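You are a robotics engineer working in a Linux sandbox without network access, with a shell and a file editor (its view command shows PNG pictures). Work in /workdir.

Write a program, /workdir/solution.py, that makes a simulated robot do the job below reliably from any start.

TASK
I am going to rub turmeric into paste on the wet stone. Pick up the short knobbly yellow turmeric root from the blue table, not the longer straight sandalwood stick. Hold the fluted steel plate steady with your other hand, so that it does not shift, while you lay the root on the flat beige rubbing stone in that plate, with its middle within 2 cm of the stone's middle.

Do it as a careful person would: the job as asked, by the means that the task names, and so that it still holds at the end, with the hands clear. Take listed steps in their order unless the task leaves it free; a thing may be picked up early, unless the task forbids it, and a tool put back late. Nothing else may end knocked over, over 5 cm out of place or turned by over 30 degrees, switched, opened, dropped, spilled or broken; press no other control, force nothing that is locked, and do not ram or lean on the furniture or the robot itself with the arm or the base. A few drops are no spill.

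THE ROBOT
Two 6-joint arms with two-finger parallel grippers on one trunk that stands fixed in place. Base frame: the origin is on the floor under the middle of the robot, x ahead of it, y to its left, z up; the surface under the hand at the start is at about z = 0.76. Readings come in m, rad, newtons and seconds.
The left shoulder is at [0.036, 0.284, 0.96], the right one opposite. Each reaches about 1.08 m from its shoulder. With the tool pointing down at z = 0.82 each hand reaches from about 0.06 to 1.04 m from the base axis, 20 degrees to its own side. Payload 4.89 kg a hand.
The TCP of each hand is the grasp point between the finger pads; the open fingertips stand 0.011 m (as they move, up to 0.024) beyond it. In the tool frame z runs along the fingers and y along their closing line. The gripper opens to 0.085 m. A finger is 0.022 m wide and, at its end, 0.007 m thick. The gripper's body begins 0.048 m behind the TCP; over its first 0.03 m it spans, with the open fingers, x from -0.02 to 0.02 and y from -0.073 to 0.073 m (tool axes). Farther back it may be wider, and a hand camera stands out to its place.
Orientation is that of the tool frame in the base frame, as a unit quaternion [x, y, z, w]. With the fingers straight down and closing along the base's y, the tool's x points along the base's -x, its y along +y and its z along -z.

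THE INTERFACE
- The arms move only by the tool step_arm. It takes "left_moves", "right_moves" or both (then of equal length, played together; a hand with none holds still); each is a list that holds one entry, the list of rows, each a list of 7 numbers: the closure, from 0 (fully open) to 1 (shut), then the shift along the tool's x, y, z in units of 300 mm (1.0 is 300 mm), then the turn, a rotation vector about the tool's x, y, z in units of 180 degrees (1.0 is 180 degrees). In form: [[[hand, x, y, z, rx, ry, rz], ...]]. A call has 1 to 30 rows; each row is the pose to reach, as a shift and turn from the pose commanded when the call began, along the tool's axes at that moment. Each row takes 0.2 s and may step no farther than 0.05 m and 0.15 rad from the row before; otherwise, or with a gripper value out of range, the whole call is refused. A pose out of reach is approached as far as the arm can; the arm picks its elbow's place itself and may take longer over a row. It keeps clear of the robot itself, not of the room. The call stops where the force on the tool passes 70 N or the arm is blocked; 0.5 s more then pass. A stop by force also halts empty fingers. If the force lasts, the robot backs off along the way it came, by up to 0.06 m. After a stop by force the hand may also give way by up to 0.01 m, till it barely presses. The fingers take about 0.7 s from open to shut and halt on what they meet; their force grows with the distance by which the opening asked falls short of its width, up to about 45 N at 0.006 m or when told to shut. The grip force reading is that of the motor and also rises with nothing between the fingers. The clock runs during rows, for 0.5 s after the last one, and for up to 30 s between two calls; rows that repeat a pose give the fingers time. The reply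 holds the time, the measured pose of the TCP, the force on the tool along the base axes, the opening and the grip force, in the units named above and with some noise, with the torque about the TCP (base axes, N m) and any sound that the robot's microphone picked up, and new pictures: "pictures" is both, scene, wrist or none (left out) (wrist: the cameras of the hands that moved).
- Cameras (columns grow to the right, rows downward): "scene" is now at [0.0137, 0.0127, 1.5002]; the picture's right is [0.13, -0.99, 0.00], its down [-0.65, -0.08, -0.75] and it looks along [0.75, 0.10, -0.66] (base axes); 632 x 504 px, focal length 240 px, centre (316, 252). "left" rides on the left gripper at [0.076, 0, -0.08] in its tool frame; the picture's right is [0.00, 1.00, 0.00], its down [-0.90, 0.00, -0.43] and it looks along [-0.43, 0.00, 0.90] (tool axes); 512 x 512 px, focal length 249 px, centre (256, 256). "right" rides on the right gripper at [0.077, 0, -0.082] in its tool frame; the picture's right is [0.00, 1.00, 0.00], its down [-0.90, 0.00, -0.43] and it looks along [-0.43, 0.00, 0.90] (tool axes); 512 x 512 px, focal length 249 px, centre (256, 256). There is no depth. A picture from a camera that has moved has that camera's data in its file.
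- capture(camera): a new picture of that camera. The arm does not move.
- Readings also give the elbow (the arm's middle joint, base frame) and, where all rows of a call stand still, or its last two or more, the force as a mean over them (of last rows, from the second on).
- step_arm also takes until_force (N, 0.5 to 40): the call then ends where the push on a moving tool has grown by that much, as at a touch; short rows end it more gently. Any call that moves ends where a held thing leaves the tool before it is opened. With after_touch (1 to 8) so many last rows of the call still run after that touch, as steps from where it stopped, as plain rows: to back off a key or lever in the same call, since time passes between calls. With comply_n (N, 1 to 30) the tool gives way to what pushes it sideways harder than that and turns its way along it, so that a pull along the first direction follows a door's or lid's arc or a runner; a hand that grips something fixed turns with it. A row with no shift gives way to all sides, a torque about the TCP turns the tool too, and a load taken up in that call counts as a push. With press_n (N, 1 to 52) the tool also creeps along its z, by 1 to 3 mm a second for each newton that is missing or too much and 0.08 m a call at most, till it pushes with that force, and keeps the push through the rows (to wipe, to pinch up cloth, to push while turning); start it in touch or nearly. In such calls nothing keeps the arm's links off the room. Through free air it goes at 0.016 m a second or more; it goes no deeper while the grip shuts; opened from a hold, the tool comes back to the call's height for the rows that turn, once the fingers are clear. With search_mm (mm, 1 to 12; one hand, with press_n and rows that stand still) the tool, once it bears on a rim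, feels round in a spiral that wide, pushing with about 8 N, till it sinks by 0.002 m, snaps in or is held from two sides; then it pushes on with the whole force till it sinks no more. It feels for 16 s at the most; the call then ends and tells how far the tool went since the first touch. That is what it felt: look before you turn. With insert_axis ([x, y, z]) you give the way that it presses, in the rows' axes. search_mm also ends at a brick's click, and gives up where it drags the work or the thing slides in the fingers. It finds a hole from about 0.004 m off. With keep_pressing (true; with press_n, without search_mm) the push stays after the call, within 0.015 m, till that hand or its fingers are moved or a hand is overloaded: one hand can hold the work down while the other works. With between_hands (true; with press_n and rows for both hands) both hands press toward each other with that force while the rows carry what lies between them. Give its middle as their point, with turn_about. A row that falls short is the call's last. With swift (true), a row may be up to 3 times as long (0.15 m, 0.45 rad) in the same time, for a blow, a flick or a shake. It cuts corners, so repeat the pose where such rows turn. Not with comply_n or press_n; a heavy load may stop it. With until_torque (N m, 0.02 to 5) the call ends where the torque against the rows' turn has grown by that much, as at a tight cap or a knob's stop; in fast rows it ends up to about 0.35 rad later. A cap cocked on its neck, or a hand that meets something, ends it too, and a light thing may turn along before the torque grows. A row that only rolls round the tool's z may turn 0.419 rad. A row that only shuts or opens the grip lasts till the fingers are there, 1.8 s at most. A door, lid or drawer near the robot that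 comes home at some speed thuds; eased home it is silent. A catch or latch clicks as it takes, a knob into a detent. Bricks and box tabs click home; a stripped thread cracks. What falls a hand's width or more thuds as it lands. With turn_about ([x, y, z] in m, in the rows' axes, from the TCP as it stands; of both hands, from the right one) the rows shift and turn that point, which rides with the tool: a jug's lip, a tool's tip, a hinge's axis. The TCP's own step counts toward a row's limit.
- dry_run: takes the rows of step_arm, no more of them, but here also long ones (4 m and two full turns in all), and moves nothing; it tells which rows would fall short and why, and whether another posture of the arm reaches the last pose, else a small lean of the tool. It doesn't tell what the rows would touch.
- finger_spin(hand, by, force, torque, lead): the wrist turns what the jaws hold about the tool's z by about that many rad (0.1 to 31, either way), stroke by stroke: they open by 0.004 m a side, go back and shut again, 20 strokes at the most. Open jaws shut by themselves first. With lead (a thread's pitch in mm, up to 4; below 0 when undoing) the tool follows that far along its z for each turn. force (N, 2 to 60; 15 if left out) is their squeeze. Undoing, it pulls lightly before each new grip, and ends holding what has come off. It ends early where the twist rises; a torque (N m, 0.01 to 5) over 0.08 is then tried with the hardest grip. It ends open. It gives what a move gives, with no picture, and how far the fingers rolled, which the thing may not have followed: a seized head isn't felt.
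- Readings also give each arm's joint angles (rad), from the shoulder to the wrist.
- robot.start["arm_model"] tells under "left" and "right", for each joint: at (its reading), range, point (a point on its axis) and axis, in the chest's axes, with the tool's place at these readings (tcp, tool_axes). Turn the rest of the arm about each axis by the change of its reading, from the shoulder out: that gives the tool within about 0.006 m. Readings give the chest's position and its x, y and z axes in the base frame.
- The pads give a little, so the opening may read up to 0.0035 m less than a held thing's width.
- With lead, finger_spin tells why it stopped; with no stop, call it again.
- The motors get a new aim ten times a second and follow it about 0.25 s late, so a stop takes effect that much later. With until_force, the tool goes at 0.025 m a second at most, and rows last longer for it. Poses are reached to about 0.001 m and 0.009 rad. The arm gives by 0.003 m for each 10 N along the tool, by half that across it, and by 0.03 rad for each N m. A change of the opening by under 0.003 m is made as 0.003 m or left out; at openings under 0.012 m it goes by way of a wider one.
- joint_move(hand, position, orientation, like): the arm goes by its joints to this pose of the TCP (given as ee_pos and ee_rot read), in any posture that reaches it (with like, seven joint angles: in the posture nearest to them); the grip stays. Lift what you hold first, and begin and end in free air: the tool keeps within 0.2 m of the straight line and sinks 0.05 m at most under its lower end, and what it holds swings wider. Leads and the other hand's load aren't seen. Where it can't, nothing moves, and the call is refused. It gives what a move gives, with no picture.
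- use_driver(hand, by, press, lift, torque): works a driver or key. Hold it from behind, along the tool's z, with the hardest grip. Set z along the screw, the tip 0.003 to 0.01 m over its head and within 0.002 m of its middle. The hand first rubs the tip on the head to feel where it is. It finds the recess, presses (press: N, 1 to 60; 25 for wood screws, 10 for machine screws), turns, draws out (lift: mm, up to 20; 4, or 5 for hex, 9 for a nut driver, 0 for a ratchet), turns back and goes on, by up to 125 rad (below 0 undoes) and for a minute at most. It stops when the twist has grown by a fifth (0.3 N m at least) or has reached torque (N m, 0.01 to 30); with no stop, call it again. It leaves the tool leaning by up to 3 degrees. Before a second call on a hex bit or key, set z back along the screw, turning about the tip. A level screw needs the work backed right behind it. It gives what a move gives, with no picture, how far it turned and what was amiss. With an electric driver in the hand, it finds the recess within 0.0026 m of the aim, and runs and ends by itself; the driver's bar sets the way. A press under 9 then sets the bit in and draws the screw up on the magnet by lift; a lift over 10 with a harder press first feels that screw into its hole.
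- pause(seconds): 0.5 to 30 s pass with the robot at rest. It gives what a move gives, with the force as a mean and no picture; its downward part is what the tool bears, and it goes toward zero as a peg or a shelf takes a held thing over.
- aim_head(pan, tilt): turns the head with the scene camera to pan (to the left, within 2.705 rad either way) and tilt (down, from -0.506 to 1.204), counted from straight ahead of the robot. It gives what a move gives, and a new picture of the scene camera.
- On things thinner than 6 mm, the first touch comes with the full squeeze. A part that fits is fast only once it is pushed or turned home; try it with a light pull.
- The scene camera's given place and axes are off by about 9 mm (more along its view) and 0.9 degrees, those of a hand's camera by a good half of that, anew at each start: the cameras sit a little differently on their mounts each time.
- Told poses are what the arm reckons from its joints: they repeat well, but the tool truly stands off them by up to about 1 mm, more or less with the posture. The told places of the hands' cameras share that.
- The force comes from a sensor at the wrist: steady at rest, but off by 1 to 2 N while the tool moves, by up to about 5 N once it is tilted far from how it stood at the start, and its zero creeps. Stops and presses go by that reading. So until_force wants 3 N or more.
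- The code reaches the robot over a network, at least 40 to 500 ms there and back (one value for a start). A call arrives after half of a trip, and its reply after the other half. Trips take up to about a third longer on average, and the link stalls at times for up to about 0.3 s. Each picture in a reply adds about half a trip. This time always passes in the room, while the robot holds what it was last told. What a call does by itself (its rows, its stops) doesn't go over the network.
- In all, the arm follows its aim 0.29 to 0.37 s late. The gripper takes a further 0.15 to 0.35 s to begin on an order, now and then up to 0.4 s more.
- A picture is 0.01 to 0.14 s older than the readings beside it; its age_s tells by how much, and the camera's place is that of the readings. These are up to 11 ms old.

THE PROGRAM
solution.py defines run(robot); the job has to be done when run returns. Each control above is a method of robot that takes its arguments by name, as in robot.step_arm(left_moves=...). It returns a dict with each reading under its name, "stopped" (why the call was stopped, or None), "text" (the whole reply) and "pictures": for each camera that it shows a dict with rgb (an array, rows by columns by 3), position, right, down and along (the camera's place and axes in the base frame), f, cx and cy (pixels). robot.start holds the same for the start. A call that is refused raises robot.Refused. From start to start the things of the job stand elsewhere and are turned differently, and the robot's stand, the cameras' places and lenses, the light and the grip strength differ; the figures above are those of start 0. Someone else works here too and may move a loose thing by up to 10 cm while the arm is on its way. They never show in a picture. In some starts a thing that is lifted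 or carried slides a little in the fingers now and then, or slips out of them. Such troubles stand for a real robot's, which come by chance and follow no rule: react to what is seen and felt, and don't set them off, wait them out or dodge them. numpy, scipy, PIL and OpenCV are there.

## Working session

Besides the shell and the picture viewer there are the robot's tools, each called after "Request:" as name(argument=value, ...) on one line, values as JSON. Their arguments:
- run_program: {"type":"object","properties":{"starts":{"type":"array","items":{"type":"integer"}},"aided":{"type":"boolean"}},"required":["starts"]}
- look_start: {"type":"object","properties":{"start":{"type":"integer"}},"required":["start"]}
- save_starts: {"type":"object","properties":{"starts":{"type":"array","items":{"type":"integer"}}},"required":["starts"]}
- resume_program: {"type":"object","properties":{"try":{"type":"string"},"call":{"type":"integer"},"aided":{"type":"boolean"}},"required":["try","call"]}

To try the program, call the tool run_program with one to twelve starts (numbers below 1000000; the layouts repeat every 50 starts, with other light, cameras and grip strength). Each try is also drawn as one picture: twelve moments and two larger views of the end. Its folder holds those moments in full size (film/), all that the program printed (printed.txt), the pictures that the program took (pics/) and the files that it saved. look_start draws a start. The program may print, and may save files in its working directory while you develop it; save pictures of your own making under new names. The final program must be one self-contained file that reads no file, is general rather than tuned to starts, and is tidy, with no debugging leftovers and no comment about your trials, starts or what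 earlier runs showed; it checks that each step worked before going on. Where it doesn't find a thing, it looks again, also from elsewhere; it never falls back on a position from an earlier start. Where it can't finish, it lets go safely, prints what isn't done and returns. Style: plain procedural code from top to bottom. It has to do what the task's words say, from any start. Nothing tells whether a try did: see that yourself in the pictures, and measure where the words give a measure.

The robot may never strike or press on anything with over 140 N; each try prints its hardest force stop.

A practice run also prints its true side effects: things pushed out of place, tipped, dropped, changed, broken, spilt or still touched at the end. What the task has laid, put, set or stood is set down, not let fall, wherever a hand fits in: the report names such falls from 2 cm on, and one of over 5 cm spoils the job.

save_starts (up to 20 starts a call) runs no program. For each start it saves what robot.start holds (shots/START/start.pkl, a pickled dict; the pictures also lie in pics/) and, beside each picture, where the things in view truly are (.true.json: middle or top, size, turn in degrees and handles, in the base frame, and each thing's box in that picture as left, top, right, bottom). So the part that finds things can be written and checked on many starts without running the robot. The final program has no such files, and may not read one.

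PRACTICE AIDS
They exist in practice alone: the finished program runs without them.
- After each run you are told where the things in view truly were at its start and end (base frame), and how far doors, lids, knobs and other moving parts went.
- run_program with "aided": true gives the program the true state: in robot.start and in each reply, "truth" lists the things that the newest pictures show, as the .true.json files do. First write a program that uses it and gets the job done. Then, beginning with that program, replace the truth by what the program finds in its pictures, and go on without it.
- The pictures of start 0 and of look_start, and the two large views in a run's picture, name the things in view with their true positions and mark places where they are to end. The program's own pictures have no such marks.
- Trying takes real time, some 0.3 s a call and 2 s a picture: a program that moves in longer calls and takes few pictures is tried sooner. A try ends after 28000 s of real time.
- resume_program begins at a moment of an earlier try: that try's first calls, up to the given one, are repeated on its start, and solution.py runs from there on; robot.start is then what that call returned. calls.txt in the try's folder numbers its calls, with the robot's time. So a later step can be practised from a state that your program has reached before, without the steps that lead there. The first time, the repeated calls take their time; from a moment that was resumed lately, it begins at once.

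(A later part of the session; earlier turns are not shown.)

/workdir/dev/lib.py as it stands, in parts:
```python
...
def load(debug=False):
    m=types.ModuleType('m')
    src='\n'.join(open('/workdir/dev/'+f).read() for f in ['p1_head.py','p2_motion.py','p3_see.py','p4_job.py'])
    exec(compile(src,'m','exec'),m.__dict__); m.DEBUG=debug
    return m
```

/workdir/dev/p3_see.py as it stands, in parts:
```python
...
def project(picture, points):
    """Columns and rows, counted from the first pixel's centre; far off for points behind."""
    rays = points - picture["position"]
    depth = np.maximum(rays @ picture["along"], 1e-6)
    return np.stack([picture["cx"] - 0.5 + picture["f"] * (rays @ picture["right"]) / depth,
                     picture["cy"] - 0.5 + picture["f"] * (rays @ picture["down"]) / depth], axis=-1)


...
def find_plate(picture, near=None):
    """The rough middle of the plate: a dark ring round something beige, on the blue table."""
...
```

```bash
cd /workdir && sed -n 420,740p solution.py
```

```text
    for pan, tilt in ((0.0, 0.72), (0.4, 0.9), (-0.4, 0.9)):
        state["reading"] = state["robot"].aim_head(pan=pan, tilt=tilt)
        yield state["reading"]["pictures"]["scene"]
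    for x in (0.80, 0.60):
        for hand in SIDE:
            move(hand, at_height((x, 0.17 * SIDE[hand]), 0.28), np.zeros(3))
            picture = look(hand)
            park(hand)
            yield picture


def survey(doubtful):
    """The plate's rough middle and the root; a root at a doubtful place is the last choice."""
    plate, sightings = None, []
    for picture in overviews():
        seen = find_plate(picture)
        plate = plate if seen is None else seen
        if plate is None:
            continue
        for root in find_roots(picture, plate):
            if all(distance(root[0], place) > 0.03 for place in doubtful):
                return plate, root
            sightings.append((plate, root))
    if not sightings:
        raise Unfinished("the %s cannot be found" % ("plate" if plate is None else "turmeric root"))
    return sightings[0]


# ---------------------------------------------------------------- the root

def grasp_offset(attitude):
    """From the TCP to the middle of a root that lies just inside the pads' lowest corner."""
    corner = tool_axes(attitude) @ [-PAD_HALF_WIDTH, 0.0, TIP]
    return corner + (ROOT_HALF_HEIGHT - 0.0015) * UP + 0.002 * direction(attitude[0])


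def can_work_at(hand, middle, attitude):
    position = middle - grasp_offset(attitude)
    return all(reachable(hand, position + height * UP, attitude) for height in (0.0, LOOK_HEIGHT))


def plan_grasp(hand, root, goal, goal_headings):
    """The attitudes for taking the root and for laying it at the goal, or None.

    The hand leans along the root, and equally at both places, so that both
    fingertips are level and the root comes down flat.
    """
    middle, axis = root
    roll_now = state["attitude"][hand][2]
    for skew in np.radians([0, -12, 12]):
        for lean in np.radians([25, 30, 35, 40, 45]):
            for roll in sorted((np.pi, -np.pi), key=lambda value: abs(value - roll_now)):
                takes = [((axis + skew + flip + np.pi) % (2 * np.pi) - np.pi, lean, roll) for flip in (0, np.pi)]
                takes = [take for take in takes if can_work_at(hand, middle, take)]
                lays = [(heading, lean, roll) for heading in goal_headings]
                lays = [lay for lay in lays if can_work_at(hand, goal, lay)]
                if takes and lays:
                    return min(takes, key=lambda take: abs(take[0] - bearing(hand, middle))), lays[0]
    return None


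def holds_root(hand, pinch=0.0005):
    """Whether the fingers bear on something that keeps them this far from the opening asked."""
    kept_open = opening(hand) > max(0.007, state["asked"][hand] + pinch)
    return kept_open and state["reading"][hand + "_finger_force"] > 1.5


def grip_root(hand):
    """Close in small steps only until the fingers bear, as more would dent the root; tells whether it is held."""
    while not holds_root(hand, ROOT_PINCH) and state["asked"][hand] > 0.009:
        set_jaws(hand, min(0.0175, state["asked"][hand] - 0.0031))
    return holds_root(hand)


def hover_over_root(hand, root, plate, goal, goal_headings):
    """Follow the root with the hand camera until it lies still between the open fingers.

    Gives the root as last seen, and the attitudes for taking and laying it or None.
    """
    close = False
    for _ in range(7):
        plan = plan_grasp(hand, root, goal, goal_headings)
        if plan is None:
            break
        take = plan[0]
        grasp = root[0] - grasp_offset(take)
        close = close and distance(grasp, pose(hand)[0]) < 0.06 and abs(take[0] - state["attitude"][hand][0]) < 0.4
        height, width = (CHECK_HEIGHT, ROOT_OPENING) if close else (LOOK_HEIGHT, FULL_OPENING)
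        if pose(hand)[0][2] < grasp[2] + height - 0.02:
            rise(hand, LOOK_HEIGHT - CHECK_HEIGHT)
        if not arrive(hand, grasp + height * UP, take, width):
            break
        seen = find_roots(look(hand), plate, near=root[0])
        if not seen and not close:
            break
        if seen:
            unmoved = distance(seen[0][0], root[0]) < 0.005 and abs(np.sin(seen[0][1] - root[1])) < 0.15
            root = seen[0]
            if unmoved and close:
                return root, plan
        close = bool(seen)
    return root, None


def pick_up(hand, middle, take):
    """From just above the root, take it and lift it; tells whether it is held."""
    grasp = middle - grasp_offset(take)
    if move(hand, grasp + 0.005 * UP, stride=0.005, until_force=5.0) is None:
        if not feel_down(hand, grasp[2] - 0.016):
            return False
    rise(hand, 0.003)
    if not grip_root(hand):
        return False
    state["taken_from"] = middle, take
    rise(hand, CARRY_HEIGHT - (middle[2] - ROOT_HALF_HEIGHT - TABLE_Z))
    return grip_root(hand)


def carry(hand, point, attitude):
    """Bring the root low over this point; tells whether it is still in the fingers."""
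    middle = at_height(point, CARRY_HEIGHT + ROOT_HALF_HEIGHT)
    return arrive(hand, middle - grasp_offset(attitude), attitude, stride=0.025) and grip_root(hand)


def set_down(hand, goal):
    """Lower the root until it rests with its middle at the goal, let go, and lift the hand."""
    offset = grasp_offset(state["attitude"][hand])
    held = find_held_root(look(hand), hand)
    if held is not None:
        offset[:2] = (held - pose(hand)[0])[:2]
    if move(hand, goal - offset + 0.007 * UP, stride=0.005, until_force=5.0) is None and holds_root(hand):
        feel_down(hand, (goal - offset)[2] - 0.016)
    kept = holds_root(hand)
    set_jaws(hand, ROOT_OPENING)
    rise(hand, 0.04)
    return kept


def bring_nearer(root, plate):
    """Move a root that lies awkwardly to a bare place in front, lying across; tells whether it did."""
    spot = find_free_spot(look("scene"))
    if spot is None:
        raise Unfinished("there is no room to take the turmeric root anew")
    headings = (np.pi / 2, -np.pi / 2)
    for hand in hands_by_distance(root[0]):
        root, plan = hover_over_root(hand, root, plate, spot, headings)
        if plan:
            take, lay = plan
            return pick_up(hand, root[0], take) and carry(hand, spot, lay) and set_down(hand, spot)
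        park(hand)
    return False


# ---------------------------------------------------------------- the plate

def laying_heading(hand, plate):
    """Toward the plate, turned a little so that the last joint stays inside its range."""
    return bearing(hand, plate) - 0.2 * SIDE[hand]


def measure_plate(rough):
    """Look down on the plate with the nearer hand; gives its exact middle, or the rough one."""
    hand = hands_by_distance(rough)[0]
    attitude = (laying_heading(hand, rough), np.radians(30), -SIDE[hand] * np.pi)
    for short in (0.14, 0.09, 0.19):
        move(hand, at_height(rough - short * direction(attitude[0]), 0.14), attitude)
        plate = find_rim(look(hand), near=rough)
        if plate is not None:
            return plate
    return rough


def rim_grip(plate, attitude):
    """The TCP's place when the pads lie above and below the plate's nearest lip."""
    return plate - GRIP_RADIUS * direction(attitude[0]) + (RIM_DEPTH - TIP) * tool_axes(attitude)[:, 2]


def holds_rim(hand):
    return state["asked"][hand] == 0.0 and 0.003 < opening(hand) < 0.011


def release_plate(hand):
    set_jaws(hand, RIM_OPENING)
    here, axes = pose(hand)
    move(hand, here - 0.04 * axes[:, 2], stride=0.008)
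    state["at_rim"] = None


def hold_plate(hand, plate):
    """Pinch the plate's rim; gives the plate's middle, or None."""
    for height in (0.08, 0.08, 0.11, 0.06, 0.14):
        attitude = (bearing(hand, plate), np.radians(46), SIDE[hand] * np.pi / 2)
        back = -tool_axes(attitude)[:, 2]
        if not arrive(hand, rim_grip(plate, attitude) + 0.05 * back + height * UP, attitude, RIM_OPENING):
            return None
        seen = find_rim(look(hand), near=plate)
        if seen is None:
            continue
        plate = seen
        if not reachable(hand, rim_grip(plate, attitude), attitude):
            return None
        if not arrive(hand, rim_grip(plate, attitude) + 0.03 * back, stride=0.025):
            return None
        seen = find_rim(look(hand), near=plate)
        if seen is None or distance(seen, plate) > 0.014:
            continue
        state["at_rim"] = hand
        if move(hand, rim_grip(plate, attitude), stride=0.004, until_force=4.0) is None:
            set_jaws(hand, 0.011)
            set_jaws(hand, 0.0)
            if holds_rim(hand):
                return plate
        release_plate(hand)
    return None


def locate_stone(hand, plate, attitude):
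    """Look past the held root into the plate; gives the middle of the stone's top, or None."""
    for short in (0.115, 0.095, 0.135):
        if not carry(hand, plate - short * direction(attitude[0]), attitude):
            return None
        stone = find_stone(look(hand), plate)
        if stone is not None:
            return stone
    return None


def lies_well(hand, plate):
    """Look down on the stone; tells whether the root lies on its middle."""
    forward = direction(state["attitude"][hand][0])
    for back, up in ((0.06, 0.04), (0.02, 0.03), (-0.04, 0.03)):
        move(hand, pose(hand)[0] - back * forward + up * UP, width=FULL_OPENING, stride=0.02)
        picture = look(hand)
        roots, stone = find_roots(picture, plate, near=plate), find_stone(picture, plate)
        if roots and stone is not None:
            print("The root lies %.0f mm from the stone's middle." % (1000 * distance(roots[0][0], stone)))
            return distance(roots[0][0], stone) < GOOD_ENOUGH
    return False


def lay_on_stone(layer, holder, plate, lay):
    """With the root in hand: hold the plate, lay the root, and tell whether it lies well."""
    aside = plate - 0.25 * direction(lay[0] - 0.3 * SIDE[layer])
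    if not carry(layer, aside, lay):
        return False
    plate = hold_plate(holder, plate)
    if plate is None:
        return False
    stone = locate_stone(layer, plate, lay)
    if stone is None or not carry(layer, stone, lay) or not holds_rim(holder):
        return False
    return set_down(layer, stone + ROOT_HALF_HEIGHT * UP) and holds_rim(holder) and lies_well(layer, plate)


# ---------------------------------------------------------------- the job

def clear_hands():
    """Let go of the plate, put back a root that is still held, and take both hands away."""
    holder = state["at_rim"]
    if holder:
        release_plate(holder)
    for hand in sorted(SIDE, key=holds_root):
        if holds_root(hand) and carry(hand, *state["taken_from"]):
            set_down(hand, state["taken_from"][0])
        if holds_root(hand):
            feel_down(hand, TABLE_Z + 0.015)
        if state["asked"][hand] < RIM_OPENING:
            set_jaws(hand, ROOT_OPENING)
        park(hand)


def attempt(plate, root):
    """One go at the job; tells whether the root was taken, and whether it was laid well."""
    plate = measure_plate(plate)
    layer, holder = hands_by_distance(plate)
    park(holder)
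    goal, headings = at_height(plate, STONE_HEIGHT + ROOT_HALF_HEIGHT), [laying_heading(layer, plate)]
    root, plan = hover_over_root(layer, root, plate, goal, headings)
    if plan:
        take, lay = plan
        taken = pick_up(layer, root[0], take)
        return taken, taken and lay_on_stone(layer, holder, plate, lay)
    if plan_grasp(layer, root, goal, headings):
        return False, False
    park(layer)
    return bring_nearer(root, plate), False


def do_job():
    for hand in SIDE:
        calibrate(hand)
    doubtful = []
    plate, root = survey(doubtful)
    for _ in range(ATTEMPTS):
        taken, laid = attempt(plate, root)
        doubtful = [] if taken else doubtful + [root[0]]
        clear_hands()
        plate, root = survey(doubtful)
        if laid and distance(root[0], plate) < 0.03:
            return
    raise Unfinished("the turmeric root could not be laid on the middle of the stone")


def run(robot):
    state.update(robot=robot, reading=robot.start, at_rim=None, taken_from=None, mount={},
                 asked={hand: FULL_OPENING for hand in SIDE},
                 attitude={hand: np.zeros(3) for hand in SIDE})
    try:
        do_job()
        print("Done: the turmeric root lies on the stone.")
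    except (Unfinished, robot.Refused) as reason:
        print("Not done: the root is not laid on the stone;", reason)
        clear_hands()
```

```bash
cd /workdir && cat > dev/sheet030.py <<'EOF'
import glob, os
from PIL import Image, ImageDraw
ds = sorted(glob.glob('runs/030_start*'), key=lambda d: int(d.split('start')[1]))
W=400
sheet = Image.new('RGB', (4*W, 3*W))
for i, d in enumerate(ds):
    ps = sorted(p for p in glob.glob(d+'/pics/*.png') if 'scene' not in p)
    im = Image.open(ps[-1]).convert('RGB').crop((96,40,416,360)).resize((W,W), Image.LANCZOS)
    ImageDraw.Draw(im).text((5,5), d.split('start')[1]+' '+os.path.basename(ps[-1]), fill=(255,0,0))
    sheet.paste(im, ((i%4)*W, (i//4)*W))
    print(d, '|', open(d+'/printed.txt').read().strip().replace('\n',' / '))
sheet.save('dev/sheet030.png')
EOF
python dev/sheet030.py; for d in runs/030_start*; do md5sum $d/solution.py; done; ls runs/030_start2035/film
```

```text
runs/030_start1039 | The root lies 1 mm from the stone's middle. / Done: the turmeric root lies on the stone.
runs/030_start2035 | The root lies 1 mm from the stone's middle. / Done: the turmeric root lies on the stone.
runs/030_start3024 | The root lies 1 mm from the stone's middle. / Done: the turmeric root lies on the stone.
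runs/030_start4028 | The root lies 4 mm from the stone's middle. / Done: the turmeric root lies on the stone.
runs/030_start5007 | The root lies 2 mm from the stone's middle. / Done: the turmeric root lies on the stone.
runs/030_start6043 | The root lies 1 mm from the stone's middle. / Done: the turmeric root lies on the stone.
runs/030_start7020 | The root lies 1 mm from the stone's middle. / Done: the turmeric root lies on the stone.
runs/030_start8011 | The root lies 2 mm from the stone's middle. / Done: the turmeric root lies on the stone.
runs/030_start9046 | The root lies 0 mm from the stone's middle. / Done: the turmeric root lies on the stone.
runs/030_start10004 | The root lies 2 mm from the stone's middle. / Done: the turmeric root lies on the stone.
runs/030_start11037 | The root lies 2 mm from the stone's middle. / Done: the turmeric root lies on the stone.
runs/030_start12016 | The root lies 1 mm from the stone's middle. / Done: the turmeric root lies on the stone.
f60ac4a97dfeaa247b244996988d8eb7  runs/030_start10004/solution.py
f60ac4a97dfeaa247b244996988d8eb7  runs/030_start1039/solution.py
f60ac4a97dfeaa247b244996988d8eb7  runs/030_start11037/solution.py
f60ac4a97dfeaa247b244996988d8eb7  runs/030_start12016/solution.py
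f60ac4a97dfeaa247b244996988d8eb7  runs/030_start2035/solution.py
f60ac4a97dfeaa247b244996988d8eb7  runs/030_start3024/solution.py
f60ac4a97dfeaa247b244996988d8eb7  runs/030_start4028/solution.py
f60ac4a97dfeaa247b244996988d8eb7  runs/030_start5007/solution.py
f60ac4a97dfeaa247b244996988d8eb7  runs/030_start6043/solution.py
f60ac4a97dfeaa247b244996988d8eb7  runs/030_start7020/solution.py
f60ac4a97dfeaa247b244996988d8eb7  runs/030_start8011/solution.py
f60ac4a97dfeaa247b244996988d8eb7  runs/030_start9046/solution.py
00_0s.png
01_5s.png
02_16s.png
03_23s.png
04_28s.png
05_37s.png
06_49s.png
07_55s.png
08_61s.png
09_66s.png
10_79s.png
11_79s.png
```

View /workdir/dev/sheet030.png

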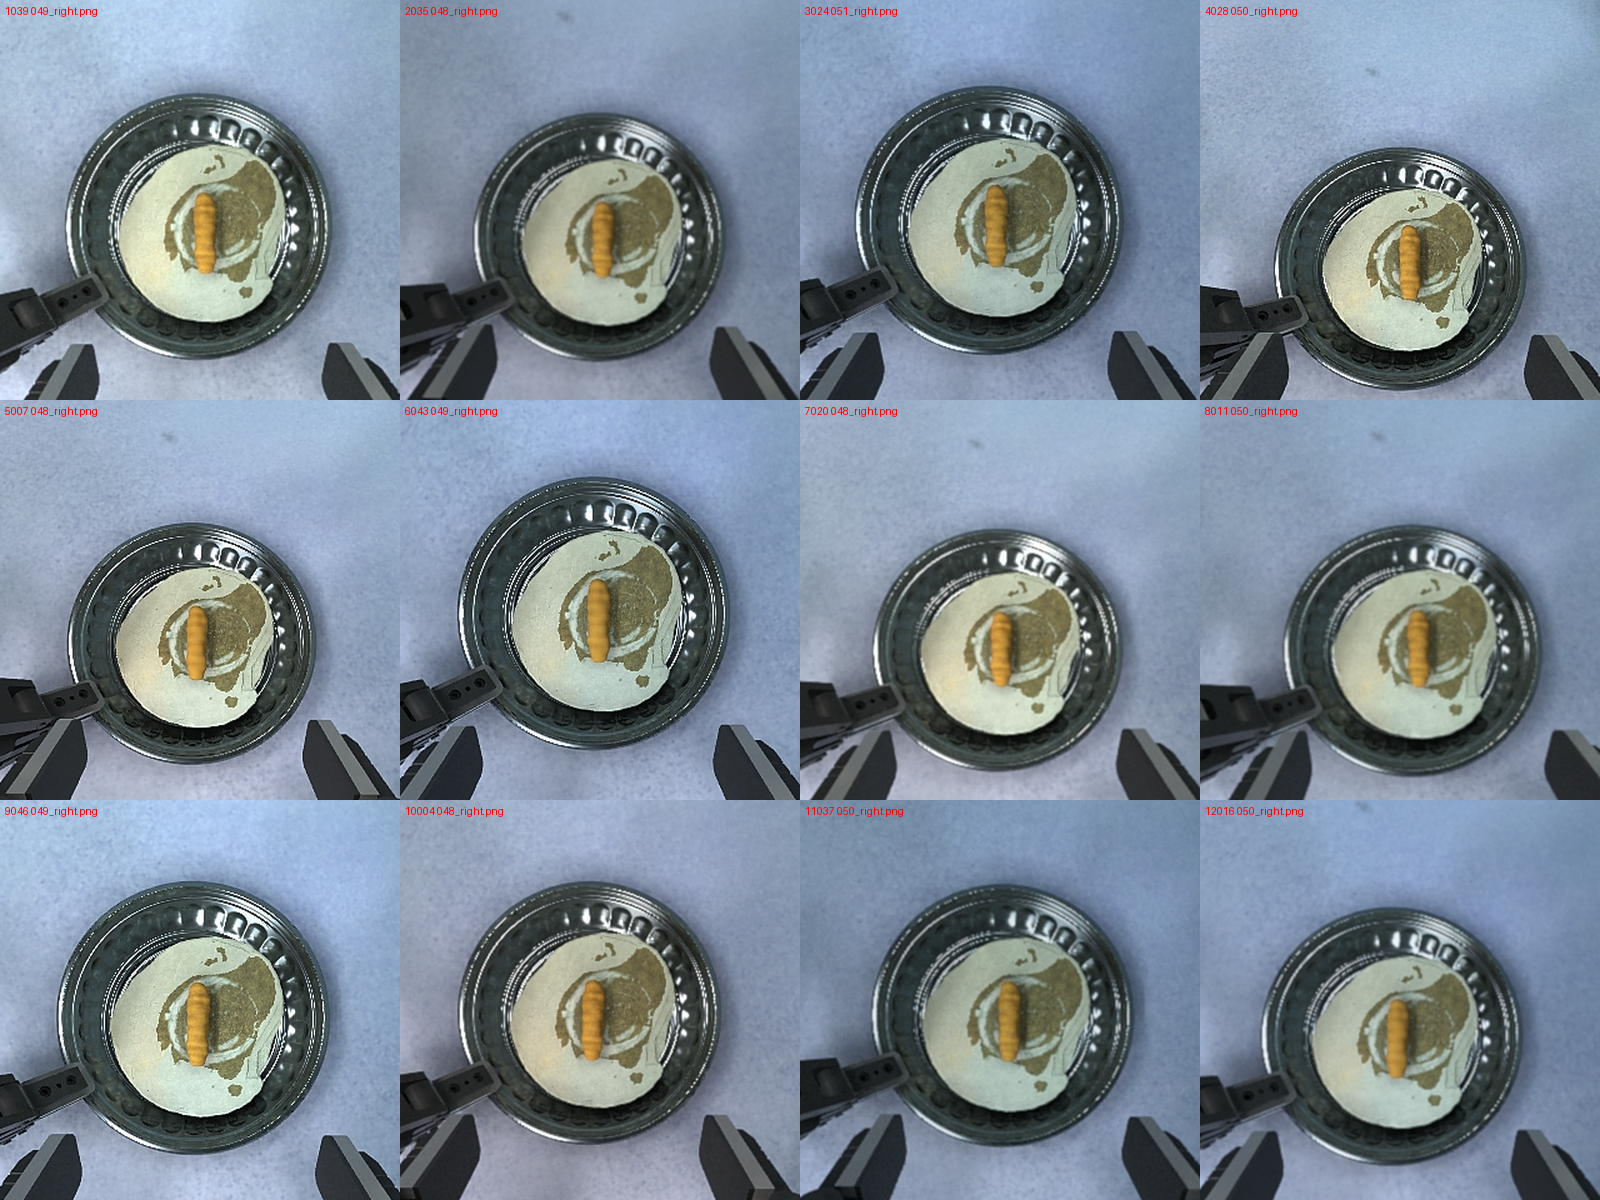

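```bash
cd /workdir && cat > dev/sheet030b.py <<'EOF'
import glob, os, json
import numpy as np
from PIL import Image, ImageDraw
starts = [2035, 4028, 6043, 7020, 8011]
W=380
sheet = Image.new('RGB', (5*W, 2*W), (255,255,255))
for i, s in enumerate(starts):
    d = 'runs/030_start%d' % s
    f = sorted(glob.glob(d+'/film/*.png'))[-1]
    im = Image.open(f).convert('RGB'); print(f, im.size)
    im.thumbnail((W, W)); ImageDraw.Draw(im).text((5,5), '%d %s' % (s, os.path.basename(f)), fill=(255,0,0))
    sheet.paste(im, (i*W, 0))
    p = sorted(glob.glob(d+'/pics/*scene.png'))[-1]
    a = np.array(Image.open(p).convert('RGB')).astype(float)
    c = json.load(open(p[:-4]+'.json'))
    print(p, list(c)[:12])
    import sys; sys.path.insert(0, '.')
    import solution as S
    pic = {k: (np.array(v) if isinstance(v, list) else v) for k, v in c.items()}
    pic['rgb'] = a.astype(np.uint8)
    try:
        pl = S.find_plate(pic); u, v = S.project(pic, pl)
    except Exception as e:
        print('err', e, c); u, v = 380, 230
    crop = Image.open(p).convert('RGB').crop((int(u)-30, int(v)-30, int(u)+30, int(v)+30)).resize((W, W), Image.BICUBIC)
    sheet.paste(crop, (i*W, W))
sheet.save('dev/sheet030b.png')
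EOF
PYTHONDONTWRITEBYTECODE=1 python dev/sheet030b.py
```

```text
runs/030_start2035/film/11_79s.png (640, 400)
runs/030_start2035/pics/056_scene.png ['position', 'right', 'down', 'along', 'f', 'cx', 'cy', 'age_s']
runs/030_start4028/film/11_95s.png (640, 400)
runs/030_start4028/pics/058_scene.png ['position', 'right', 'down', 'along', 'f', 'cx', 'cy', 'age_s']
runs/030_start6043/film/11_85s.png (640, 400)
runs/030_start6043/pics/057_scene.png ['position', 'right', 'down', 'along', 'f', 'cx', 'cy', 'age_s']
runs/030_start7020/film/11_80s.png (640, 400)
runs/030_start7020/pics/056_scene.png ['position', 'right', 'down', 'along', 'f', 'cx', 'cy', 'age_s']
runs/030_start8011/film/11_82s.png (640, 400)
runs/030_start8011/pics/058_scene.png ['position', 'right', 'down', 'along', 'f', 'cx', 'cy', 'age_s']
```

View /workdir/dev/sheet030b.png

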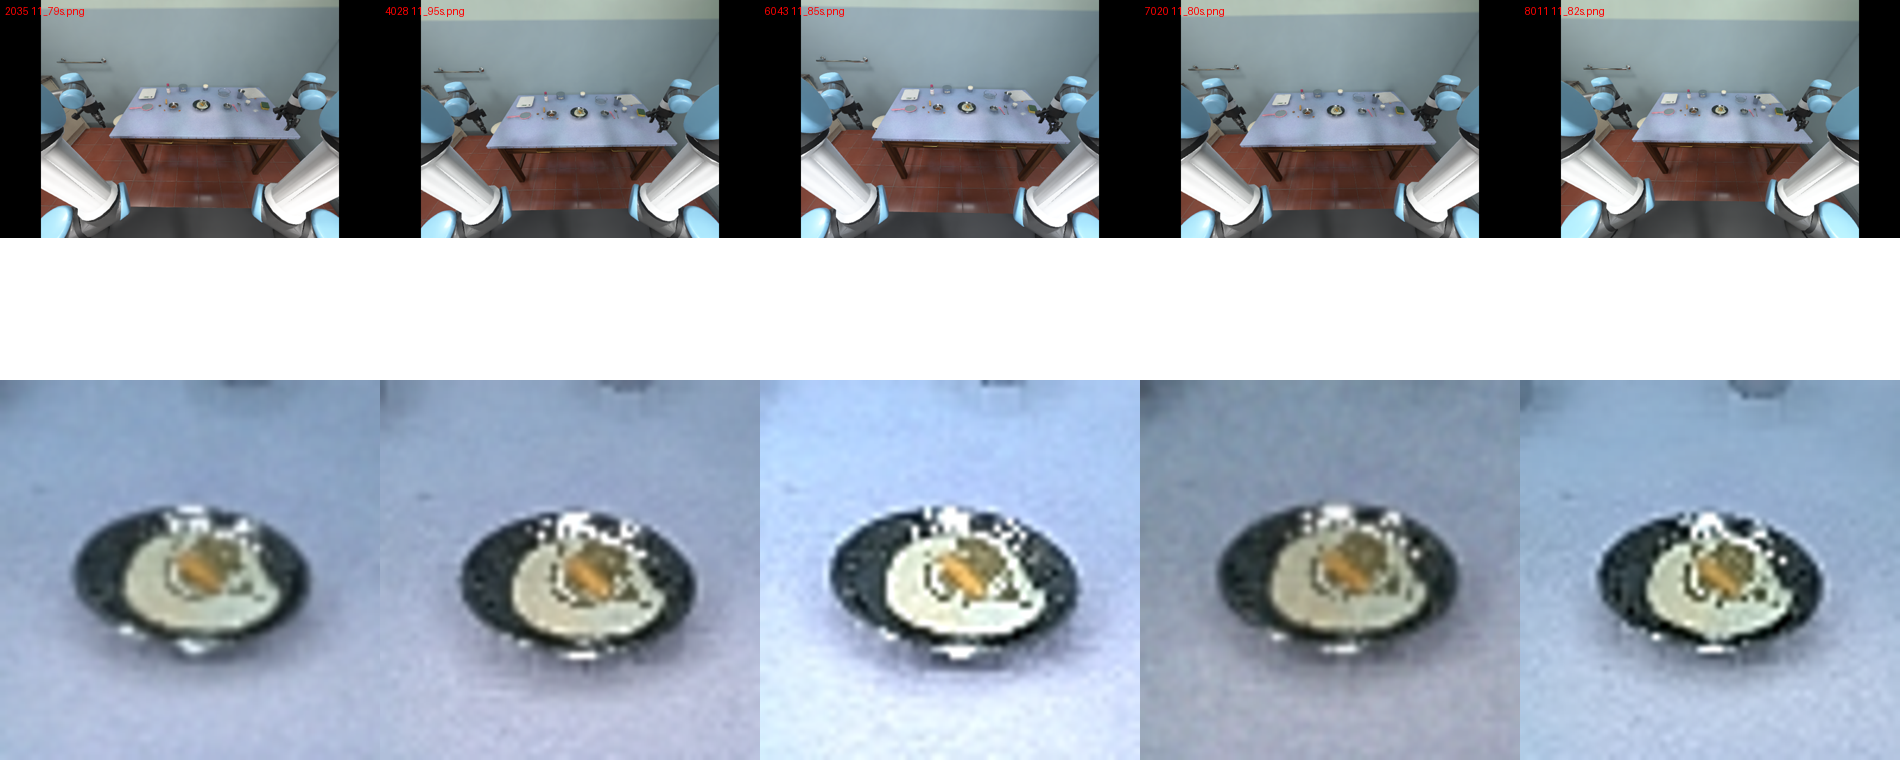

